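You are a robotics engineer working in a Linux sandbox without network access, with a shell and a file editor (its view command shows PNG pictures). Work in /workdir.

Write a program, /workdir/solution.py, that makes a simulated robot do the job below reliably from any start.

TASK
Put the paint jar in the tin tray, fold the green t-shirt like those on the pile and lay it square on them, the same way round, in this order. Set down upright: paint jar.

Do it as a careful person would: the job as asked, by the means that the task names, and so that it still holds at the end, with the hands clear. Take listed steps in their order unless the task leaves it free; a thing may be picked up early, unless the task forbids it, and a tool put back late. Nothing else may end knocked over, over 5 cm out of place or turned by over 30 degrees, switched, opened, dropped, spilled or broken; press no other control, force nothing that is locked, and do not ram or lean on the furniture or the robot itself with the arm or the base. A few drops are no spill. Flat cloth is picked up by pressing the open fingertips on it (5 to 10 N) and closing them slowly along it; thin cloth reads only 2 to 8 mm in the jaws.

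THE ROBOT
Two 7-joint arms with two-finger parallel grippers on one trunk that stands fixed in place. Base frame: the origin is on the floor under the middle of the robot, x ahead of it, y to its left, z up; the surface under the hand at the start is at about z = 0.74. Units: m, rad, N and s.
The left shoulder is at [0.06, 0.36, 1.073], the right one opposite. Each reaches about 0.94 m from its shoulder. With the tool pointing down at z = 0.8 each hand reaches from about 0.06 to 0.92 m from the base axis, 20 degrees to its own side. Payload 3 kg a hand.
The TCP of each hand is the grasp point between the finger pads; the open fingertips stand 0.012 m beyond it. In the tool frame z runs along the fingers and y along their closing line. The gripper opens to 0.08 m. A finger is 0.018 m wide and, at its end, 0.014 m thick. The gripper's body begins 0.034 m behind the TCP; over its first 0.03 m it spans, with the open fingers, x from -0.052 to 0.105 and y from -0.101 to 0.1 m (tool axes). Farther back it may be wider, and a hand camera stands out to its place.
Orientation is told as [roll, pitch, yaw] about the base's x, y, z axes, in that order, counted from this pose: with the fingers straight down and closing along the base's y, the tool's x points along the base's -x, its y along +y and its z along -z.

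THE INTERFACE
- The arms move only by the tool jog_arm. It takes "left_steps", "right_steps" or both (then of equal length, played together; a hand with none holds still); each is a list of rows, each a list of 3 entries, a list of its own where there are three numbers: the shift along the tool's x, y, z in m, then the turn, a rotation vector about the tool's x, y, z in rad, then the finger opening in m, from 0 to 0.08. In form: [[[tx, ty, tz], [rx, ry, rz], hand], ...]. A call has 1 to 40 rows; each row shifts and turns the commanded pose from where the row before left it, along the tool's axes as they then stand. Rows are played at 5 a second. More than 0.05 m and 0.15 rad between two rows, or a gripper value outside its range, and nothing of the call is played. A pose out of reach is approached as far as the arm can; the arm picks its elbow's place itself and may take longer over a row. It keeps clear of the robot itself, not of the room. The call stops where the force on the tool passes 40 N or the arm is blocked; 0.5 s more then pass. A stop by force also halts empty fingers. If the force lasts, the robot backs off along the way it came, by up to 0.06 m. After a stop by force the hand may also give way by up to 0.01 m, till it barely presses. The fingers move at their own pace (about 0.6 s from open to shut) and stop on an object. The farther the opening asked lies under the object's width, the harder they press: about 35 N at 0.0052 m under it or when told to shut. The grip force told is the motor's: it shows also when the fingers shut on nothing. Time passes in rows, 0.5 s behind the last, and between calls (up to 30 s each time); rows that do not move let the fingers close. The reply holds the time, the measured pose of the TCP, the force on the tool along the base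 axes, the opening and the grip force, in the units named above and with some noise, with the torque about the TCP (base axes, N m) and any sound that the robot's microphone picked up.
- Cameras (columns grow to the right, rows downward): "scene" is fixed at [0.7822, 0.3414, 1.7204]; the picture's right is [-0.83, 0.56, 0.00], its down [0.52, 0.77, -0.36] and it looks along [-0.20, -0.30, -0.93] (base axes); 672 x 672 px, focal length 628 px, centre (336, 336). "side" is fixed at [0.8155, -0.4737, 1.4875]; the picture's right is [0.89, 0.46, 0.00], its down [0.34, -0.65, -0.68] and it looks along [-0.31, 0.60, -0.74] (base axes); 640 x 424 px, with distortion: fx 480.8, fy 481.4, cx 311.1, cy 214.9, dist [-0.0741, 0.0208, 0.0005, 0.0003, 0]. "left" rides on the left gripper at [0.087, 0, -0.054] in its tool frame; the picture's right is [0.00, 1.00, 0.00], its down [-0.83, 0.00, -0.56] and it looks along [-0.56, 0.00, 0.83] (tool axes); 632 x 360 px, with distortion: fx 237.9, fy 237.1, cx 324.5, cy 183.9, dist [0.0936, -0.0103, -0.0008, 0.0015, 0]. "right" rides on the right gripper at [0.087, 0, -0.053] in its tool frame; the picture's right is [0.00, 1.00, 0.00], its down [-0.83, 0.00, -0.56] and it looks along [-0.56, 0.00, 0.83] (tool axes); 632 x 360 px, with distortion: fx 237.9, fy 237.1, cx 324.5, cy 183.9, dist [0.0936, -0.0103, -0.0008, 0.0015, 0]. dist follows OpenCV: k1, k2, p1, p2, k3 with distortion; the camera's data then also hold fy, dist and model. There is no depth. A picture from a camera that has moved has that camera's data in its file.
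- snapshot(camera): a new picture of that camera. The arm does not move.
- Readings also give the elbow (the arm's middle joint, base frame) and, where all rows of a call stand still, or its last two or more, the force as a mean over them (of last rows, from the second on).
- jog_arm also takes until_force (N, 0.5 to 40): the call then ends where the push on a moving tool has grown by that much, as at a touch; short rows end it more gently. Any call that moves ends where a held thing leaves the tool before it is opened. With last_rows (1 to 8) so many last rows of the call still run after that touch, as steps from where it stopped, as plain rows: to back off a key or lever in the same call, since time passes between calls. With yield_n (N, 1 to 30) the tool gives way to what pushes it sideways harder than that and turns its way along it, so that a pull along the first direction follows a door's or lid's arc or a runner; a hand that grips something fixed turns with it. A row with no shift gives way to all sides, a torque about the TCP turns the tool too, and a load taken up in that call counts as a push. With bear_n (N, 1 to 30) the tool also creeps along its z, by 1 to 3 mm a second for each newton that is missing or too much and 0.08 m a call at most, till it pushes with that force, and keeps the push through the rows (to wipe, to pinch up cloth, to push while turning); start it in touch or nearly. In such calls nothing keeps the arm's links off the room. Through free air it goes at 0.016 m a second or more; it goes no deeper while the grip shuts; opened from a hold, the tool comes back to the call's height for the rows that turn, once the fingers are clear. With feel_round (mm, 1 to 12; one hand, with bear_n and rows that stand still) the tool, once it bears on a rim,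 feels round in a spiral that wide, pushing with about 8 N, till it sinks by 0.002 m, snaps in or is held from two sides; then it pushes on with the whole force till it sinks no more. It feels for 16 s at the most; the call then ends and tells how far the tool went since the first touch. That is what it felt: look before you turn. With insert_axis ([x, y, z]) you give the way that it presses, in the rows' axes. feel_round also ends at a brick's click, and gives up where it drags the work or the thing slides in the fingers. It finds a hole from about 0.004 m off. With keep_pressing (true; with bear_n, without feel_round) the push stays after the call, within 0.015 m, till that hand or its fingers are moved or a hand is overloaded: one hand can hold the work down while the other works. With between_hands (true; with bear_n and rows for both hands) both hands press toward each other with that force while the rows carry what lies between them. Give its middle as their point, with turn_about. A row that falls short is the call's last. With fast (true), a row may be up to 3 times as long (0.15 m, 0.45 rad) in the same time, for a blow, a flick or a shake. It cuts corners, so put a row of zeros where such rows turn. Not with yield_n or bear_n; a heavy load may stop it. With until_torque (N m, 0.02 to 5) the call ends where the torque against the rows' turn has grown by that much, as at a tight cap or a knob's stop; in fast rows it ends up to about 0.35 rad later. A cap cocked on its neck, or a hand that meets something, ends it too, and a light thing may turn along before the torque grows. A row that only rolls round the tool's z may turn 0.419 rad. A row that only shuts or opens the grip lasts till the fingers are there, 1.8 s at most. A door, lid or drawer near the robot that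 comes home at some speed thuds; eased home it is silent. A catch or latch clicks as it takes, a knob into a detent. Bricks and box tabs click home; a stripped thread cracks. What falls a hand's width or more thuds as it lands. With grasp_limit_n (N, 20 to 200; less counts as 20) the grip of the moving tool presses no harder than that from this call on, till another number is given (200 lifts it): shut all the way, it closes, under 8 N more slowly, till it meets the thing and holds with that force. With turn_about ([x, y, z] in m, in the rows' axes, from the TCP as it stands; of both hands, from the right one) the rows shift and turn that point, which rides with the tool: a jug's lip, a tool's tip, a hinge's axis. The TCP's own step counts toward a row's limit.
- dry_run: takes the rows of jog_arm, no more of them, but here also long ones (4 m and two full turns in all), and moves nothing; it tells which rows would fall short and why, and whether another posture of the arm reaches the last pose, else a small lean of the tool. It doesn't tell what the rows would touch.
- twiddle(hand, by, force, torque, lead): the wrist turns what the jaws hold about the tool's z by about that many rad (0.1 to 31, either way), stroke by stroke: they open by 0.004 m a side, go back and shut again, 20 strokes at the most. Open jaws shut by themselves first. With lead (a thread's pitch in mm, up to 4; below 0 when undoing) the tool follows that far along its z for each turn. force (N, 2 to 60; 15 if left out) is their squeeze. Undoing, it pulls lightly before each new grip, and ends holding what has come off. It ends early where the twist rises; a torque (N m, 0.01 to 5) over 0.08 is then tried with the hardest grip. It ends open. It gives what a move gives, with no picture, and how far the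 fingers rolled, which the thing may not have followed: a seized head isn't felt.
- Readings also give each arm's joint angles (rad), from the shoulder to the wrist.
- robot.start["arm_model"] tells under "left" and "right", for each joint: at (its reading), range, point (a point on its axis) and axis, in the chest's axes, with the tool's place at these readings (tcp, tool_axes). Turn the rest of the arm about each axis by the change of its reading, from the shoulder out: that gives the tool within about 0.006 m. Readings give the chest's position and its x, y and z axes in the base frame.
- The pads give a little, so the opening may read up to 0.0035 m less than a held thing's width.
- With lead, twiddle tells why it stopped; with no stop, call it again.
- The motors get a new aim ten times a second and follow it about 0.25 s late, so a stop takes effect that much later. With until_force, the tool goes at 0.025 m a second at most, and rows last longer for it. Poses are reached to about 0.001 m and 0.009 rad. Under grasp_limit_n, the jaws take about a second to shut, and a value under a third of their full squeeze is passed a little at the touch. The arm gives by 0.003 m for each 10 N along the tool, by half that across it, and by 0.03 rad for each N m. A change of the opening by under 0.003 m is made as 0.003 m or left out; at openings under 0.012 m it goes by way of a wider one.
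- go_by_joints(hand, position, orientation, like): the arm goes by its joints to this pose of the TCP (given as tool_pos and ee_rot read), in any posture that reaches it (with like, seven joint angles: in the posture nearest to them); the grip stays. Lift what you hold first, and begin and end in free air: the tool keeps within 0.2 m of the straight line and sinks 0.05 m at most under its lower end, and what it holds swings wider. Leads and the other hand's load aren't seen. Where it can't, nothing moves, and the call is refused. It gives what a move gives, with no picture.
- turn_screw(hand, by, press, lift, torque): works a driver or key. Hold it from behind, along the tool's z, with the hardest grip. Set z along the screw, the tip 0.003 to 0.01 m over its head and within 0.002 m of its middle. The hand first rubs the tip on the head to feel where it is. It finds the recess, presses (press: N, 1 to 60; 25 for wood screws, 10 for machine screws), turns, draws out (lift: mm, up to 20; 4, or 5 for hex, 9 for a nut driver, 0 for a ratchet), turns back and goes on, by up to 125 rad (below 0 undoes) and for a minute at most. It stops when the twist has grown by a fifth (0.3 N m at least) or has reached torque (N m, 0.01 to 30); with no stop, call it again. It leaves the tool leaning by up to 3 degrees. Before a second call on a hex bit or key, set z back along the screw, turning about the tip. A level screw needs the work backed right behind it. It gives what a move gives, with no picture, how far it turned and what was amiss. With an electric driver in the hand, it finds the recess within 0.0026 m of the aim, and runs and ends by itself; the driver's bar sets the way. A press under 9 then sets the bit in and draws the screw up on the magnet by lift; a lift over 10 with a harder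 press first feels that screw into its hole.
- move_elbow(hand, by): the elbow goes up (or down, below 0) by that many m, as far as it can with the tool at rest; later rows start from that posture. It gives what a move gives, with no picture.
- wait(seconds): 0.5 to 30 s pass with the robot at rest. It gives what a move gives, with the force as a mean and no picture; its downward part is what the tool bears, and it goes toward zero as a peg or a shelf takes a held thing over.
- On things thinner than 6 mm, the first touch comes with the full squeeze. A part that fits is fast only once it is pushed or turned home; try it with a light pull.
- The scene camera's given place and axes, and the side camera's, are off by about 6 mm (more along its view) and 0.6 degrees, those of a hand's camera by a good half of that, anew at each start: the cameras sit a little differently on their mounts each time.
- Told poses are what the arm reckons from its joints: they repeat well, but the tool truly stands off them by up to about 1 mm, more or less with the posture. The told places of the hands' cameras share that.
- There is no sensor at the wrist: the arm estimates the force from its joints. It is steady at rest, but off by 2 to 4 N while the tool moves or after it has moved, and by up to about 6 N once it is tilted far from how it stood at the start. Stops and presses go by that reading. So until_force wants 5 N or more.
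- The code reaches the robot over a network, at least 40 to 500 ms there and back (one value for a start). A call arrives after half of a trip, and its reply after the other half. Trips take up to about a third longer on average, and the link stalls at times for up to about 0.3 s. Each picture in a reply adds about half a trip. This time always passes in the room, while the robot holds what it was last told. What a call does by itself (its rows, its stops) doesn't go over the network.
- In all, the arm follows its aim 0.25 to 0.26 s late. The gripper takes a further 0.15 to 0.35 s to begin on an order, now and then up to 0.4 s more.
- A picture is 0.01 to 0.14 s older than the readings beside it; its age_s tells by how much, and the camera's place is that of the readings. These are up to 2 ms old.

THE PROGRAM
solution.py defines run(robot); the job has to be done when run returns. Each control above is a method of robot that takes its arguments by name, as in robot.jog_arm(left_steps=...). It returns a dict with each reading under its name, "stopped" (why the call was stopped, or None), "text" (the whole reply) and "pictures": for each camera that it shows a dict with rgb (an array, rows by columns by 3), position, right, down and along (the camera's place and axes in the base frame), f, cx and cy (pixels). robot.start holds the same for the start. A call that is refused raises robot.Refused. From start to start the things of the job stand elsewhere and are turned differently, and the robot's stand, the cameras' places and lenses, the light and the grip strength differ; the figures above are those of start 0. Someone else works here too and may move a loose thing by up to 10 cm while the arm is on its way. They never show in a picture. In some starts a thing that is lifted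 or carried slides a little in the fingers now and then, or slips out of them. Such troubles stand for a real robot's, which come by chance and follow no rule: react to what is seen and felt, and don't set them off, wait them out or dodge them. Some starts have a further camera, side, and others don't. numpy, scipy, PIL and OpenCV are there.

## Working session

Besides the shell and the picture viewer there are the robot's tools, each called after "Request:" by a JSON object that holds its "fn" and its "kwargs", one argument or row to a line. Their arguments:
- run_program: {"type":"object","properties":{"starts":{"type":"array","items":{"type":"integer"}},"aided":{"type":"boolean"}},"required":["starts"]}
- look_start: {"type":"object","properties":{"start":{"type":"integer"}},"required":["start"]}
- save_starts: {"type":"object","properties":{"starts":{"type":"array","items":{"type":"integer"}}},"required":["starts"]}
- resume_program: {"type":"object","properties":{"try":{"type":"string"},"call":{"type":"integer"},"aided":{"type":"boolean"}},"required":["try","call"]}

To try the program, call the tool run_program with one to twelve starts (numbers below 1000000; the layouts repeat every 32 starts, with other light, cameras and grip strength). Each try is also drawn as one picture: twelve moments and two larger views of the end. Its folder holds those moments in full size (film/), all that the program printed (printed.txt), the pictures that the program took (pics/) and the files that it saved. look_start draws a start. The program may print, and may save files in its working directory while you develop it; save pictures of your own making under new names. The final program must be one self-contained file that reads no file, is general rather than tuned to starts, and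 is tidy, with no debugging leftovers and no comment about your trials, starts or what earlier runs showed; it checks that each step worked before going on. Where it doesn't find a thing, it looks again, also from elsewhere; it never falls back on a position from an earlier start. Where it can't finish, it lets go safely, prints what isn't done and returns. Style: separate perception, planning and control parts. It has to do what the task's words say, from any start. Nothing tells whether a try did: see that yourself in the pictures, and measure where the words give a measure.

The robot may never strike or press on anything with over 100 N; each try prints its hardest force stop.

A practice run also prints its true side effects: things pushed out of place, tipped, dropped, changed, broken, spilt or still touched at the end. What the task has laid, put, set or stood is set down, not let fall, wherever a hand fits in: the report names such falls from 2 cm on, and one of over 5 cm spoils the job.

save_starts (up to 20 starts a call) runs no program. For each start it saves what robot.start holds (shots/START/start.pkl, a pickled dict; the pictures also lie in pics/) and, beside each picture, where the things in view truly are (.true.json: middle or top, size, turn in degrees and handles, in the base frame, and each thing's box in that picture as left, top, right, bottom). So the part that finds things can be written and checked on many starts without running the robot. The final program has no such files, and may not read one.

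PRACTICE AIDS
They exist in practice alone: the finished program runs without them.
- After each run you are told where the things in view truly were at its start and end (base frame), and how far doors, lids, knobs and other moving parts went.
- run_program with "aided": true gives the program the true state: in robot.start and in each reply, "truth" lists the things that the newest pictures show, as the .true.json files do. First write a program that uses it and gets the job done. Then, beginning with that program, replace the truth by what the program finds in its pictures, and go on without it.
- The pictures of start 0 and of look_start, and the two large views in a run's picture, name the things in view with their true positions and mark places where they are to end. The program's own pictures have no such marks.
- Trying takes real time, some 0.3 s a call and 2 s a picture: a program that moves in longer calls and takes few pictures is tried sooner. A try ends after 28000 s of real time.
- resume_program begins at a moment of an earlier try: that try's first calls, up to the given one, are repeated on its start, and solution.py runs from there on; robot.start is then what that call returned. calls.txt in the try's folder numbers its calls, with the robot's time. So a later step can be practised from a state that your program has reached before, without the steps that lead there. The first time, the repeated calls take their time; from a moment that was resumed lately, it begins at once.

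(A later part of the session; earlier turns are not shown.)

```bash
cd /workdir; cat src/a_head.py src/b_see.py
```

```text
"""Put the paint jar in the tin tray, then fold the t-shirt and lay it on the pile.

The shirt lies face down.  Its sides are folded in, its hem is folded up to the collar, and
both hands turn the packet over like a page on to the pile, where it is stroked smooth.

Parts: geometry, perception (hand cameras), planning (poses and paths), control, the job.
"""
from collections import namedtuple
from contextlib import suppress

import cv2
import numpy as np
from scipy import ndimage
from scipy.optimize import least_squares
from scipy.spatial.transform import Rotation

# The things of the job (m).  On a garment u runs from the hem to the collar and v to the left.
TABLE_Z = 0.74
JAR_WIDTH, JAR_HEIGHT, LID_HEIGHT = 0.044, 0.048, 0.014
TRAY_SIDE, TRAY_HEIGHT = 0.12, 0.02
PILE_LENGTH, PILE_WIDTH, PILE_Z = 0.229, 0.189, TABLE_Z + 0.042
PILE_TAPER = 0.08
HEM_HALF, SHIRT_LENGTH = 0.165, 0.444
SHIRT_HALF = [(0.0, HEM_HALF), (0.259, HEM_HALF), (0.25, 0.204), (0.335, 0.259), (0.398, 0.156), (0.431, 0.071),
              (SHIRT_LENGTH, 0.053), (0.429, 0.01)]
PILE_HALF = [(-0.114, 0.06), (-0.1, 0.081), (0.0, 0.089), (0.08, 0.09), (0.089, 0.083), (0.105, 0.05), (0.095, 0.01)]
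SHIRT_OUTLINE, PILE_OUTLINE = (np.array(half + [(u, -v) for u, v in half[::-1]]) for half in (SHIRT_HALF, PILE_HALF))

# The robot (m, rad).
HANDS = ("left", "right")
SIDE = {"left": 1, "right": -1}
SHOULDER = {"left": np.array([0.06, 0.36, 1.073]), "right": np.array([0.06, -0.36, 1.073])}
UPPER_ARM, FOREARM, WRIST_OFFSET, HAND_LENGTH = 0.327, 0.393, 0.088, 0.207
FOREARM_KINK = 0.211
FINGERTIP, FINGER_THICKNESS, OPEN = 0.012, 0.014, 0.08
HAND_BODY = np.array([(x, side * y, z) for x, y in ((0.035, 0.101), (-0.035, 0.101), (0.105, 0.03))
                      for side in (1, -1) for z in (-0.034, -0.07)])


class Unfinished(Exception):
    """A step of the job could not be done."""


# ---------------------------------------------------------------------------------------------
# Geometry
# ---------------------------------------------------------------------------------------------
UP = np.array([0.0, 0.0, 1.0])


class Frame:
    """A level frame on the table: an origin and the heading of its u axis."""

    def __init__(self, origin, yaw=0.0):
        self.origin = np.array([origin[0], origin[1], 0.0])
        self.yaw = float(yaw)
        self.u = np.array([np.cos(yaw), np.sin(yaw), 0.0])
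        self.v = np.cross(UP, self.u)

    def at(self, u, v, z=0.0):
        return self.origin + np.multiply.outer(u, self.u) + np.multiply.outer(v, self.v) + z * UP

    def local(self, point):
        return (point - self.origin) @ self.u, (point - self.origin) @ self.v

    def shifted(self, u, v=0.0, yaw=0.0):
        return Frame(self.at(u, v), self.yaw + yaw)


BASE = Frame((0.0, 0.0))


class Pose(namedtuple("Pose", "point axes opening")):
    """A hand's grasp point, its tool axes (columns) and the opening asked of its fingers."""

    @classmethod
    def by_tip(cls, tip, axes, opening=0.0):
        return cls(tip - FINGERTIP * axes[:, 2], axes, opening)

    @property
    def tip(self):
        return self.point + FINGERTIP * self.axes[:, 2]

    def moved(self, shift):
        return self._replace(point=self.point + shift)

    def opened(self, opening):
        return self._replace(opening=opening)

    def turn_to(self, other):
        """The rotation vector, in this pose's axes, that gives the other's."""
        return Rotation.from_matrix(self.axes.T @ other.axes).as_rotvec()

    def toward(self, other, share):
        axes = self.axes @ Rotation.from_rotvec(share * self.turn_to(other)).as_matrix()
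        return Pose(self.point + share * (other.point - self.point), axes, other.opening)


def rectangle(length, width):
    return np.array([(-1, -1), (-1, 1), (1, 1), (1, -1)]) * (length / 2, width / 2)


def level_distance(a, b):
    return float(np.hypot(a[0] - b[0], a[1] - b[1]))


def tool_axes(yaw=0.0, pitch=0.0, roll=0.0):
    """The tool's axes (columns) for an orientation as the robot tells it."""
    return Rotation.from_euler("xyz", [roll, pitch, yaw]).as_matrix() @ np.diag([-1.0, 1.0, -1.0])


def lean(direction, angle):
    """The turn that swings downward fingers toward a level direction."""
    return Rotation.from_rotvec(np.cross(direction, UP) * angle).as_matrix()


def leaning(frame, forward=0.0, leftward=0.0):
    """The axes of a hand square to a frame, its fingers swung along u and then along v."""
    return lean(frame.v, leftward) @ lean(frame.u, forward) @ tool_axes(frame.yaw)


# ---------------------------------------------------------------------------------------------
# Perception
# ---------------------------------------------------------------------------------------------
TABLE_AREA = ((0.2, 1.05), (-0.6, 0.75))


def project(camera, points):
    """Pixels of points in the base frame; those out of the lens's field land off the picture."""
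    offset = points - camera["position"]
    depth = np.maximum(offset @ camera["along"], 1e-3)
    x, y = offset @ camera["right"] / depth, offset @ camera["down"] / depth
    k1, k2, p1, p2, k3 = camera.get("dist", np.zeros(5))
    r2 = np.minimum(x * x + y * y, 3.0)
    gain = 1 + r2 * (k1 + r2 * (k2 + r2 * k3))
    column = camera["f"] * (x * gain + 2 * p1 * x * y + p2 * (r2 + 2 * x * x)) + camera["cx"]
    row = camera.get("fy", camera["f"]) * (y * gain + p1 * (r2 + 2 * y * y) + 2 * p2 * x * y) + camera["cy"]
    return np.where(r2 < 3.0, column, -9).astype(np.float32), np.where(r2 < 3.0, row, -9).astype(np.float32)


class View:
    """A hand camera's picture.  Colours are taken relative to the table's wood, which cancels
    the light and the camera's cast."""

    def __init__(self, picture, opening):
        self.camera = picture
        rgb = cv2.GaussianBlur(picture["rgb"].astype(np.float32), (0, 0), 0.8) + 4
        red, green, blue = np.moveaxis(np.log(rgb), -1, 0)
        rows, columns = np.indices(red.shape)
        between_fingers = np.abs(columns - picture["cx"]) < picture["f"] * opening / 0.25 * (opening > 0.06)
        clear = (rows < picture["cy"] + 0.24 * picture["f"]) | between_fingers
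        tone = np.dstack([green - red, blue - green, np.log(rgb.sum(-1))])
        wooden = clear & (red - blue > 0.25) & (red - green < 0.55 * (red - blue)) & (red > green)
        tone -= np.median(tone[wooden if wooden.any() else clear], axis=0)
        self.layers = np.dstack([tone, clear]).astype(np.float32)


class TopView:
    """A view as it would look from straight above, true to scale at the height z."""

    def __init__(self, view, frame, z, area, cell=0.001):
        self.frame, self.cell = frame, cell
        self.u, self.v = (np.arange(low, high, cell) for low, high in area)
        pixels = project(view.camera, frame.at(*np.meshgrid(self.u, self.v, indexing="ij"), z))
        greener, bluer, self.light, clear = np.moveaxis(cv2.remap(view.layers, *pixels, cv2.INTER_LINEAR), -1, 0)
        self.seen = clear > 0.99
        self.cloth = self.seen & (greener - 0.8 * bluer > 0.17) & (greener > 0.2)
        self.grey = self.seen & ~self.cloth & (greener + bluer > 0.4)
        self.neutral = self.seen & ~self.cloth & (greener + bluer > 0.2)
        self.wood = self.seen & (np.abs(greener) < 0.14) & (np.abs(bluer) < 0.2)

    def disc(self, diameter):
        size = int(diameter / self.cell) | 1
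        return cv2.getStructuringElement(cv2.MORPH_ELLIPSE, (size, size))

    def solid(self, mask, speck=0.004, gap=0.008):
        """The mask without specks, cracks and holes."""
        mask = cv2.morphologyEx(mask.astype(np.uint8), cv2.MORPH_OPEN, self.disc(speck))
        return ndimage.binary_fill_holes(cv2.morphologyEx(mask, cv2.MORPH_CLOSE, self.disc(gap)))

    def index(self, u, v):
        return np.array([(u - self.u[0]) / self.cell, (v - self.v[0]) / self.cell])


def placed(outline, u, v, yaw):
    cos, sin = np.cos(yaw), np.sin(yaw)
    return outline @ [[cos, sin], [-sin, cos]] + (u, v)


def search_outline(top, mask, outline, yaws):
    """The frame in which the outline best covers the mask and leaves a margin free, and a
    score for it (1 is perfect)."""
    signed = np.where(top.seen, np.where(mask, 1, -1), 0).astype(np.float32)
    middle = outline.mean(0)
    half = int((np.linalg.norm(outline - middle, axis=1).max() + 0.03) / top.cell)
    best = (None, -np.inf)
    for yaw in yaws:
        inside = np.zeros((2 * half + 1,) * 2, np.uint8)
        corners = placed(outline - middle, 0, 0, yaw)[:, ::-1] / top.cell + half
        cv2.fillPoly(inside, [np.round(corners).astype(np.int32)], 1)
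        margin = cv2.dilate(inside, top.disc(0.04)) - inside
        pattern = (inside / inside.sum() - margin / margin.sum()).astype(np.float32) / 2
        scores = cv2.filter2D(signed, -1, pattern, borderType=cv2.BORDER_CONSTANT)
        i, j = np.unravel_index(scores.argmax(), scores.shape)
        if scores[i, j] > best[1]:
            best = (top.frame.shifted(top.u[i], top.v[j], yaw).shifted(*-middle), float(scores[i, j]))
    return best


def fit_outline(top, mask, outline):
    """The frame, near the top view's own, that lays the outline on the mask's border, and the
    share of the outline that is seen on that border."""
    distance = (ndimage.distance_transform_edt(~mask) - ndimage.distance_transform_edt(mask)) * top.cell
    usable = cv2.erode(top.seen.astype(np.uint8), top.disc(0.016))
    rim = np.vstack([np.linspace(a, b, int(np.linalg.norm(b - a) / 0.004), endpoint=False)
                     for a, b in zip(outline, np.roll(outline, -1, axis=0))])
    visible = ndimage.map_coordinates(usable, top.index(*rim.T), order=0) > 0
    if visible.sum() < 10:
        return top.frame, 0.0

    def misfit(shift):
        return ndimage.map_coordinates(distance, top.index(*placed(rim[visible], *shift).T), order=1, mode="nearest")

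    fit = least_squares(misfit, np.zeros(3), loss="soft_l1", f_scale=0.003, x_scale=[0.01, 0.01, 0.1])
    return top.frame.shifted(*fit.x), float((np.abs(fit.fun) < 0.008).sum() / len(rim))


def find_outline(view, select, z, outline, yaws, area=TABLE_AREA):
    """Where an outline lies at the height z, and how much of it was confirmed."""
    top = TopView(view, BASE, z, area, cell=0.004)
    frame, score = search_outline(top, select(top), outline, yaws)
    if score < 0.45:
        return None, 0.0
    top = TopView(view, frame, z, list(zip(outline.min(0) - 0.04, outline.max(0) + 0.04)))
    return fit_outline(top, select(top), outline)


def cloth_of(top):
    return top.solid(top.cloth)


def metal_of(top):
    return top.solid(top.grey)


def around(point, radius):
    return [(point[0] - radius, point[0] + radius), (point[1] - radius, point[1] + radius)]


def find_shirt(view, least=0.6):
    """The frame at the middle of the open shirt's hem."""
    frame, share = find_outline(view, cloth_of, TABLE_Z + 0.004, SHIRT_OUTLINE, np.radians(np.arange(-180, 180, 6)))
    return frame if share >= least else None


def find_pile(view, least=0.5, area=TABLE_AREA):
    """The frame at the middle of the pile's top."""
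    frame, share = find_outline(view, cloth_of, PILE_Z - 0.01, PILE_OUTLINE, np.radians(np.arange(-90, 90, 5)), area)
    return frame if share >= least else None


def find_tray(view, least=0.55, area=TABLE_AREA):
    outline = rectangle(TRAY_SIDE, TRAY_SIDE)
    frame, share = find_outline(view, metal_of, TABLE_Z + 0.016, outline, np.radians(np.arange(-45, 45, 6)), area)
    return frame if share >= least else None


def dark_blobs(top):
    """The dark, colourless patches that are seen whole, at several levels of darkness."""
    for level in (-0.5, -0.75, -1.0):
        labels, count = ndimage.label(top.solid(top.neutral & (top.light < level), speck=0.012))
        for label in range(1, count + 1):
            blob = labels == label
            if not (cv2.dilate(blob.astype(np.uint8), top.disc(0.004)) & ~top.seen).any():
                yield blob


def find_jar(view, area=TABLE_AREA):
    """The middle of the upright jar, from its round black lid."""
    lid_z = TABLE_Z + JAR_HEIGHT - LID_HEIGHT / 3
    top = TopView(view, BASE, lid_z, area, cell=0.0015)
    best, best_error = None, 1.0
    for blob in dark_blobs(top):
        i, j = np.nonzero(blob)
        points = np.stack([top.u[i], top.v[j]])
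        middle = np.append(points.mean(1), lid_z)
        short, long = 4 * np.sqrt(np.maximum(np.linalg.eigvalsh(np.cov(points)), 0))
        sight = middle - view.camera["position"]
        rim = LID_HEIGHT / 2 * np.hypot(*sight[:2]) / abs(sight[2])
        error = max(abs(short - JAR_WIDTH) / 0.01, abs(long - JAR_WIDTH - rim) / (0.009 + rim))
        if error < best_error:
            best, best_error = middle * (1, 1, 0), error
    return best


def mount_error(poses, marks):
    """How far, in the tool's axes, a camera sits off its told place, from where it shows one
    mark in two poses that differ by a turn about the vertical."""
    turn = poses[0].axes @ poses[1].axes.T
    error = np.append(np.linalg.solve((np.eye(3) - turn)[:2, :2], (marks[0] - marks[1])[:2]), 0.0)
    return poses[1].axes.T @ error if np.linalg.norm(error) < 0.02 else np.zeros(3)


def table_edge(view, start, direction):
    """How far the table is seen to go on from a point along a level direction."""
    frame = Frame(start, np.arctan2(direction[1], direction[0]))
    top = TopView(view, frame, TABLE_Z, ((0.0, 0.6), (-0.05, 0.05)), cell=0.002)
    return float(np.median([top.u[column].max(initial=0.0) for column in top.solid(top.wood, speck=0.008).T]))


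def find_wall(view, pile):
    """The y of the wall, which stands at the table's left edge."""
    return pile.origin[1] + table_edge(view, pile.origin, BASE.v)


def find_pile_and_wall(view):
    pile = find_pile(view)
    return pile and (pile, find_wall(view, pile))


class Band(namedtuple("Band", "frame length u left right")):
    """A shirt with its sides folded in: the frame at the middle of its near edge, its length,
    and its left and right edges (v) at each u."""

    def edges(self, low, high):
        part = (self.u >= low) & (self.u <= high)
        return float(np.median(self.left[part])), float(np.median(self.right[part]))

    def width(self, low, high):
        left, right = self.edges(low, high)
        return left - right


def trace_band(view, frame, z, length):
    """The outline, in the given frame, of the piece of cloth that lies along its u axis."""
    top = TopView(view, frame, z, ((-0.1, length + 0.1), (-0.3, 0.3)))
    labels, _ = ndimage.label(cloth_of(top))
    along = labels[(top.u > 0) & (top.u < length)][:, np.abs(top.v) < 0.03]
    if (along > 0).mean() < 0.3:
        return None
    mask = labels == np.bincount(along[along > 0]).argmax()
    rows = mask.any(1)
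    left, right = np.where(mask, top.v, -1).max(1)[rows], np.where(mask, top.v, 1).min(1)[rows]
    middle = mask[:, np.abs(top.v - np.median(left + right) / 2) < 0.03]
    near = np.median(top.u[middle.argmax(0)])
    return Band(frame.shifted(near), top.u[rows].max() - near, top.u[rows] - near, left, right)


def find_band(view, frame, z, length):
    """The same outline in its own frame."""
    band = trace_band(view, frame, z, length)
    if band is None or band.length < 0.12:
        return None
    body = (band.u > 0.03) & (band.u < band.length - 0.04)
    slope, offset = np.polyfit(band.u[body], (band.left + band.right)[body] / 2, 1)
    return trace_band(view, band.frame.shifted(0, offset, np.arctan(slope)), z, band.length)


def find_strip(view, shirt):
    """The shirt's outline after the side folds: in the open shirt's frame and in its own."""
    bands = [find(view, shirt, TABLE_Z + 0.006, SHIRT_LENGTH) for find in (trace_band, find_band)]
    return bands if all(bands) else None


def find_packet(view, frame):
    """The outline of the shirt folded in half."""
    packet = find_band(view, frame, TABLE_Z + 0.009, PILE_LENGTH)
    return packet if packet and abs(packet.length - PILE_LENGTH) < 0.05 else None


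def cloth_share(view, frame, z, area):
    """The share of the visible part of an area that cloth covers."""
    top = TopView(view, frame, z, area)
    return top.cloth.sum() / max(top.seen.sum(), 1)


def find_print(view, frame, z):
    """The frame at the tip of the pale print on a folded shirt's front, if that is up."""
    top = TopView(view, frame, z, ((-0.11, 0.09), (-0.09, 0.09)))
    if top.cloth.mean() < 0.3:
        return None
    plain, palest = np.median(top.light[top.cloth]), np.percentile(top.light[top.cloth | top.grey], 99)
    pale = (top.cloth | top.grey) & (top.light > (plain + palest) / 2)
    labels, count = ndimage.label(top.solid(pale, speck=0.0, gap=0.012))
    if palest - plain < 0.2 or not count:
        return None
    i, j = np.nonzero(labels == np.bincount(labels[labels > 0]).argmax())
    if len(i) * top.cell ** 2 < 0.0015:
        return None
    rows = np.unique(i)
    rows = rows[rows > rows.max() - 0.085 / top.cell]
    slope, offset = np.polyfit(top.u[rows] - top.u[rows[-1]], [top.v[j[i == row]].mean() for row in rows], 1)
    return frame.shifted(top.u[rows[-1]], offset, np.arctan(slope))
```

```bash
cd /workdir; cat src/c_plan.py
```

```text
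# ---------------------------------------------------------------------------------------------
# Planning
# ---------------------------------------------------------------------------------------------
TOUCH_Z = TABLE_Z + FINGERTIP      # the grasp point's height with the fingertips on the table
EASY_STRETCH = 0.70                # from shoulder to wrist, short of a straight arm
SURVEY = {"left": [(0.52, 0.28, 1.16, 0.17), (0.60, 0.32, 1.12, 0.12), (0.44, 0.28, 1.12, 0.3), (0.58, 0.16, 1.1, 0.1)],
          "right": [(0.58, -0.17, 1.16, 0.3), (0.48, -0.15, 1.16, 0.35), (0.62, -0.1, 1.16, 0.2)]}

# A pinch: the open hand just over the cloth, and its shift while it shuts, which keeps the
# outer finger sweeping and the inner one still.
Pinch = namedtuple("Pinch", "pose draw")


def stretch(hand, pose):
    """The least distance from shoulder to wrist that a pose needs."""
    flange = pose.point - HAND_LENGTH * pose.axes[:, 2] - SHOULDER[hand]
    along = flange @ pose.axes[:, 2]
    return np.hypot(np.sqrt(max(flange @ flange - along ** 2, 0.0)) - WRIST_OFFSET, along)


def wrist_bend(hand, tip, tilt):
    """The wrist's bend, elbow up, with the fingers tilted away from the shoulder."""
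    offset = tip - SHOULDER[hand]
    length = HAND_LENGTH + FINGERTIP
    out = np.hypot(*offset[:2]) - length * np.sin(tilt) - WRIST_OFFSET * np.cos(tilt)
    up = offset[2] + length * np.cos(tilt) - WRIST_OFFSET * np.sin(tilt)
    far = np.hypot(out, up)
    corner = np.arccos(np.clip((far ** 2 + FOREARM ** 2 - UPPER_ARM ** 2) / (2 * far * FOREARM), -1, 1))
    return np.pi / 2 - tilt - (corner + FOREARM_KINK - np.arctan2(up, out))


def reach_pitch(hand, frame, point):
    """How far a hand that is square to a frame must point forward to reach a point."""
    for pitch in np.arange(0.0, 1.0, 0.02):
        if stretch(hand, Pose(point, leaning(frame, pitch), 0)) < EASY_STRETCH:
            break
    return pitch


def within_reach(hand, pose):
    """The pose, drawn toward the shoulder till the arm reaches it."""
    inward = (SHOULDER[hand] - pose.point) * (1, 1, 0)
    for share in np.arange(0.0, 0.5, 0.005):
        if stretch(hand, pose.moved(share * inward)) < EASY_STRETCH:
            break
    return pose.moved(share * inward)


def wall_gap(pose, wall_y):
    """The room between a hand's body and the wall on the left."""
    return wall_y - (pose.point + HAND_BODY @ pose.axes.T)[:, 1].max()


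def survey_poses(hand):
    return [Pose(np.array(place), tool_axes(pitch=pitch), OPEN) for *place, pitch in SURVEY[hand]]


def view_pose(frame, u, z):
    """A pose whose camera looks nearly straight down on the frame."""
    return Pose(frame.at(u, 0, z), tool_axes(frame.yaw, 0.35), OPEN)


def shirt_view(shirt):
    return view_pose(shirt, 0.18, TABLE_Z + 0.4)


def pile_view(pile):
    return view_pose(pile, -0.04, PILE_Z + 0.27)


def calibration_poses(hand, frame, z):
    """Two views of a frame's origin: turned toward the robot's middle, then straight on."""
    return [view_pose(frame.shifted(0, 0, -SIDE[hand] * np.pi / 2), 0.0, z), view_pose(frame, -0.04, z)]


# ---- The jar: the left hand takes it by its lid and carries it low.
JAR_GRIP_Z = TABLE_Z + 0.035
JAR_CARRY_Z = JAR_GRIP_Z + TRAY_HEIGHT + 0.012
JAR_MOST_PITCH = 0.5


def jar_attitude(jar, tray, pile, wall_y):
    """The least turn of the hand that keeps it off the tray, the pile and the wall, and the
    least forward pitch with which it reaches both the jar and the tray."""
    def clearance(yaw):
        gaps = [wall_gap(Pose(place, tool_axes(yaw), OPEN), wall_y) for place in (jar, tray.origin)]
        for side in (1, -1):
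            finger = Frame(jar, yaw).at(0, side * (OPEN + FINGER_THICKNESS) / 2)
            for frame, size in ((tray, (TRAY_SIDE, TRAY_SIDE)), (pile, (PILE_LENGTH, PILE_WIDTH))):
                gaps.append((np.abs(frame.local(finger)) - np.array(size) / 2).max())
        return min(min(gaps), 0.02)

    def pitch(yaw):
        return max(reach_pitch("left", Frame(place, yaw), place + JAR_GRIP_Z * UP) for place in (jar, tray.origin))

    best = max((0.0, 0.4, -0.4, 0.8, -0.8, 1.2, -1.2), key=lambda yaw: clearance(yaw) - 0.05 * pitch(yaw))
    return best, min(pitch(best), JAR_MOST_PITCH)


def jar_detour(start, end, pile):
    """The poses, if any, by which the carried jar goes round a corner of the pile."""
    half = np.array([PILE_LENGTH, PILE_WIDTH]) / 2 + JAR_WIDTH / 2 + 0.02

    def cost(detour):
        places = [pile.local(pose.point) for pose in (start, *detour, end)]
        way = np.vstack([np.linspace(a, b, 40) for a, b in zip(places, places[1:])])
        intrusion = np.maximum((half - np.abs(way[1:])).min(1), 0.0)
        return np.linalg.norm(np.diff(way, axis=0), axis=1) @ (1 + 1000 * intrusion) + 0.01 * len(detour)

    corners = [end._replace(point=pile.at(u, v, JAR_CARRY_Z)) for u, v in rectangle(*2 * half)]
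    return min([[], *([corner] for corner in corners)], key=cost)


def jar_landing(held, tray, wall_y):
    """The pose over the tray's middle or else the first one, on the way back to where the jar
    was taken, that is in reach and clear of the wall and of the tray's rim."""
    back = held.point - tray.origin
    for way in np.arange(0.0, 0.2, 0.004):
        pose = held._replace(point=Frame(tray.origin, np.arctan2(back[1], back[0])).at(way, 0, JAR_CARRY_Z))
        on_rim = abs(np.abs(tray.local(pose.point)).max() - TRAY_SIDE / 2) < JAR_WIDTH / 2 + 0.01
        if not on_rim and stretch("left", pose) < EASY_STRETCH + 0.01 and wall_gap(pose, wall_y) > 0.004:
            break
    return pose


# ---- Folding the sides in: the right hand takes each sleeve by its root.
FOLD_LINE, FOLD_SKEW = 0.095, 0.01
SLEEVE_ROOT = (0.33, 0.185)
SLEEVE_PINCH = 0.04
MOST_PITCH = 0.38


def draw_distance(shirt, room):
    """How far to draw the shirt toward the robot so that its left sleeve is in reach."""
    def pitch(distance):
        return reach_pitch("right", shirt, shirt.at(SLEEVE_ROOT[0] - distance, SLEEVE_ROOT[1] + SLEEVE_PINCH / 2, TOUCH_Z))
    distance = 0.0
    while pitch(distance) > (0.0 if distance < room else MOST_PITCH - 0.03) and distance < 0.25:
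        distance += 0.005
    return 0.0 if distance < 0.02 and pitch(0.0) < 0.3 else distance


def side_fold(shirt, side, u, v):
    """The pinch at (u, side * v) and the arc that carries it over the fold line."""
    inward = -side * shirt.v
    pitch = min(reach_pitch("right", shirt, shirt.at(u, side * (v + SLEEVE_PINCH / 2), TOUCH_Z)), MOST_PITCH)
    radius = v - FOLD_LINE

    def axes(share):
        return leaning(shirt, pitch * (1 - share), 0.15 * side * share)

    above = shirt.at(u - 0.003 * np.sin(pitch), side * (v + SLEEVE_PINCH / 2), TOUCH_Z + 0.005 + 0.009 * np.sin(pitch))
    start = shirt.at(u, side * v, TOUCH_Z + 0.002)
    end = shirt.at(u + FOLD_SKEW, side * (FOLD_LINE - radius), TOUCH_Z + (0.021 if side > 0 else 0.016))
    arc = []
    for share in np.linspace(0, 1, 13)[1:]:
        bulge = np.sin(np.pi * share) * (0.5 * radius * UP - 0.01 * shirt.u)
        arc.append(Pose(start + (1 - np.cos(np.pi * share)) / 2 * (end - start) + bulge, axes(share), 0.0))
    return Pinch(Pose(above, axes(0), SLEEVE_PINCH), inward * SLEEVE_PINCH / 2), arc


def folds_left(outline):
    """The folds (side, u, v) that would bring in what sticks out of a strip."""
    folds = []
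    for side, edge in ((-1, -outline.right), (1, outline.left)):
        out = ndimage.minimum_filter1d(edge, 10)
        if out.max() > SLEEVE_ROOT[1] + 0.04:
            folds.append((side, *SLEEVE_ROOT))
        elif out.max() > FOLD_LINE + 0.025:
            u = np.median(outline.u[out > out.max() - 0.004])
            folds.append((side, np.clip(u, 0.025, SHIRT_LENGTH - 0.06), out.max() - 0.015))
    return folds


# ---- Folding in half: both hands take the hem and carry it up to the shoulders.
HEM_DEPTH = 0.026
HEM_END, HEM_INSET = 0.395, 0.012
PACKET_REACH = 0.715


def hem_axes(frame, hand, forward):
    return lean(frame.u, forward) @ lean(frame.v, -0.3 * SIDE[hand]) @ tool_axes(frame.yaw - SIDE[hand] * np.pi / 2)


def hem_pinches(strip):
    opening = HEM_DEPTH + 0.008
    apart = min(0.072, strip.width(0.01, 0.05) / 2 - 0.02)
    return {hand: Pinch(Pose(strip.frame.at(HEM_DEPTH - opening / 2, SIDE[hand] * apart, TOUCH_Z + 0.012),
                             hem_axes(strip.frame, hand, 0.03), opening), strip.frame.u * opening / 2)
            for hand in HANDS}


def half_fold(strip, held):
    """The lift of the hem, which also draws the strip in till the left hand can reach all of
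    the packet, the arc that lays the hem just inside the left shoulder, and the strip's frame
    after that."""
    frame, drawn = strip.frame, 0.0
    aside = strip.edges(HEM_END - 0.035, HEM_END)[0] - strip.edges(0.01, 0.05)[0] - HEM_INSET
    while level_distance(frame.at(HEM_END - 0.01 - drawn, 0.08), SHOULDER["left"]) > PACKET_REACH and drawn < 0.25:
        drawn += 0.005
    lift, arc = {}, {}
    for hand, pose in held.items():
        apex = Pose(pose.point + (0.069 - drawn) * frame.u + 0.15 * UP, hem_axes(frame, hand, -0.25), 0.0)
        end = Frame(pose.point, frame.yaw).at(HEM_END - HEM_DEPTH - drawn, aside, TOUCH_Z + 0.028)
        lift[hand] = [pose.moved(0.02 * UP), apex]
        arc[hand] = [apex.moved((end - apex.point) * (np.sin(angle), np.sin(angle), 1 - np.cos(angle)))
                     for angle in np.linspace(0, np.pi / 2, 13)[1:]]
    return lift, arc, frame.shifted(-drawn)


def slip_off(pose, onward, opening):
    """Open the fingers while sliding out from under the edge they held, then rise."""
    slide = [pose.moved(0.015 * share * onward) for share in (0.05, 0.1, 0.4, 1.0)]
    rise = [slide[-1].moved(z * (UP + 0.4 * onward)) for z in (0.01, 0.03, 0.06)]
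    return [step.opened(opening) for step in slide + rise]


# ---- Turning the packet over: both hands take its left edge, hang it over the pile's left
# edge and lay it down toward the right.
GRIP_DEPTH = 0.03                       # from the packet's left edge to the shut fingers
GRIP_NEAR, GRIP_FAR = 0.024, 0.05       # from its near and far ends
OVERHANG = 0.04                         # how far beyond the pile the turn begins
LAY_Z, LAY_LEAN = PILE_Z + 0.036, 0.7
LAY_AHEAD = 0.003
LAY_LEFT = {"left": 0.003, "right": 0.015}


def edge_places(packet):
    return {"left": max(packet.length - GRIP_FAR, GRIP_NEAR + 0.15), "right": GRIP_NEAR}


def edge_pinches(packet, sweep):
    """Pinches on the left edge; the inner finger sweeps the upper half that far toward it."""
    frame, pinches = packet.frame, {}
    outer = GRIP_DEPTH + 0.006
    for hand, u in edge_places(packet).items():
        tip = frame.at(u, packet.edges(u - 0.01, u + 0.01)[0] - GRIP_DEPTH + (outer - sweep) / 2, TABLE_Z + 0.017)
        pose = far_hand(tip, frame, -0.2, 0.22) if hand == "left" else Pose.by_tip(tip, leaning(frame, 0.35, -0.2))
        pinches[hand] = Pinch(pose.opened(outer + sweep), -frame.v * (outer - sweep) / 2)
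    return pinches


def far_hand(tip, frame, leftward, back=0.3):
    """The left hand's pose; it points back, as far as its reach allows, to make room for the right."""
    for pitch in np.linspace(-back, 0.2, 26):
        pose = Pose.by_tip(tip, leaning(frame, pitch, leftward))
        if stretch("left", pose) < EASY_STRETCH:
            break
    return pose


def near_hand(tip, frame, most_tilt=1.3):
    """The right hand's pose; it points away from its shoulder as far as its wrist bends."""
    offset = tip - SHOULDER["right"]
    bearing = np.arctan2(offset[1], offset[0]) - frame.yaw

    def pose(tilt):
        pitch = max(0.35, np.arcsin(np.sin(tilt) * np.cos(bearing)))
        leftward = np.arccos(min(1.0, np.cos(tilt) / np.cos(pitch)))
        return Pose.by_tip(tip, leaning(frame, pitch, leftward))

    tilt = next((tilt for tilt in np.arange(most_tilt, 0.3, -0.02) if wrist_bend("right", tip, tilt) > 0.12), 0.3)
    while tilt < 1.2 and stretch("right", pose(tilt)) > EASY_STRETCH:
        tilt += 0.02
    return pose(tilt)


def shortfall(tip, frame):
    """How far a place lies to the left of the right hand's reach."""
    for way in np.arange(0.0, 0.25, 0.003):
        if stretch("right", near_hand(tip - way * frame.v, frame)) < EASY_STRETCH + 0.01:
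            break
    return way


def slide_distance(pile):
    """How far the pile has to come to the right for both hands to lay a shirt on it."""
    way = shortfall(pile.at(GRIP_NEAR - PILE_LENGTH / 2, PILE_WIDTH / 2 + OVERHANG, PILE_Z + 0.16), pile)
    return way - 0.02 if way > 0.05 else 0.0


def beside_pile(pile, side, gap):
    """The open hand with its fingertips a gap away from the pile's left (1) or right (-1) side."""
    axes = lean(pile.v, 0.15 if side > 0 else 0.3) @ tool_axes(pile.yaw + np.pi / 2 + side * PILE_TAPER)
    return Pose.by_tip(pile.at(0, side * (PILE_WIDTH / 2 + 0.006 + gap), TABLE_Z + 0.008), axes, OPEN)


def peel(packet, held):
    """Raise the held edge till the table shows under it."""
    tips = {hand: pose.tip + 0.085 * UP - 0.05 * packet.frame.v for hand, pose in held.items()}
    raised = {"left": far_hand(tips["left"], packet.frame, -0.2, 0.22),
              "right": near_hand(tips["right"], packet.frame, 0.3)}
    return {hand: [held[hand].moved(0.03 * UP - 0.005 * packet.frame.v), raised[hand]] for hand in HANDS}


def page_turn(packet, held, pile, wall_y):
    """The carry to the pile's left edge and the taut arc that lays the packet on it."""
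    width = packet.width(0.03, packet.length - 0.04)
    hang = width - GRIP_DEPTH + 0.006
    places = {hand: u - packet.length / 2 + LAY_AHEAD for hand, u in edge_places(packet).items()}
    top = {hand: pile.at(u, width / 2 + OVERHANG, PILE_Z + hang) for hand, u in places.items()}
    end = {hand: pile.at(u, GRIP_DEPTH - width / 2 + LAY_LEFT[hand], LAY_Z) for hand, u in places.items()}
    top["right"] = top["right"] - shortfall(top["right"], pile) * pile.v
    for leftward in np.arange(0.0, 1.31, 0.05):
        if wall_gap(far_hand(top["left"], pile, leftward), wall_y) > 0:
            break

    def way(hand):
        return (held[hand].tip + (hang + 0.07) * UP - 0.03 * packet.frame.v, top[hand] - 0.16 * pile.v + 0.04 * UP,
                top[hand] + 0.035 * UP)

    frames = (packet.frame, pile, pile)
    carry = {"left": [far_hand(*step) for step in zip(way("left"), frames, (0, 0, leftward))],
             "right": [near_hand(*step) for step in zip(way("right"), frames, (0.7, 1.3, 1.3))]}
    arc = {hand: [] for hand in HANDS}
    for share in np.linspace(0, 1, 15):
        across = 0.8 * np.sin(np.pi / 2 * share) + 0.2 * share
        down = 0.8 * (1 - np.cos(np.pi / 2 * share)) + 0.2 * share
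        tips = {hand: top[hand] + (end[hand] - top[hand]) * (across, across, down) for hand in HANDS}
        arc["left"].append(far_hand(tips["left"], pile, leftward + (LAY_LEAN - leftward) * across))
        arc["right"].append(near_hand(tips["right"], pile, 1.3 - 0.45 * down))
    return carry, arc


def brush_off(pose, pile):
    """Open the fingers and draw them off to the right, brushing the held edge flat."""
    return [pose.moved(-pile.v * gone).opened(0.04) for gone in (0.0, 0.0, 0.003, 0.012, 0.025, 0.04, 0.06, 0.08)]


def withdrawal(poses, pile):
    """Part the hands: the left one rises while the right one backs off."""
    left, right = poses["left"], poses["right"]
    return {"left": [left.moved(0.03 * UP), left.moved(0.12 * UP + 0.03 * pile.v)],
            "right": [near_hand(right.tip - way * pile.v + 0.5 * way * UP, pile, 0.85).opened(right.opening)
                      for way in (0.04, 0.14)]}


# ---- Smoothing: the left finger holds the cloth while the right one strokes the slack away.
STROKES = ((0.015, 0.005, 0.4), (-0.025, 0.005, 0.0), (-0.075, 0.005, -0.15))      # u, v, yaw
STROKE_FORCE = 6
LAID_Z = PILE_Z + 0.022


def print_offset(pile, model, found):
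    """How far (u, v) the laid shirt's chest lies off that of the shirt under it."""
    return np.subtract(pile.local(found.at(0.02, 0)), pile.local(model.at(0.02, 0)))


def strokes(pile, offset):
    """For each stroke, the poses of a hand that opens with its left finger at rest."""
    paths = []
    for place in STROKES:
        anchor = pile.shifted(*offset).shifted(*place)
        axes = leaning(anchor, 0.0, -0.12)
        rest = anchor.at(0, 0, LAID_Z + 0.006)
        paths.append([Pose.by_tip(rest - axes[:, 1] * (opening + FINGER_THICKNESS) / 2, axes, opening)
                      for opening in np.linspace(0.015, 0.075, 9)])
    return paths


def squaring(pile, offset):
    """The slide that brings the laid shirt's upper half over the pile's, if one is needed."""
    shift = np.clip(-1.5 * offset, (0.0, -0.03), (0.02, 0.03))
    if np.hypot(*shift) < 0.012:
        return None
    start = pile.shifted(*offset).at(0.01, 0.015 * np.sign(shift[1]), LAID_Z + 0.006)
    first = Pose.by_tip(start, tool_axes(pile.yaw), 0.07)
    return [first.moved(share * (shift[0] * pile.u + shift[1] * pile.v)) for share in np.linspace(0, 1, 6)]
```

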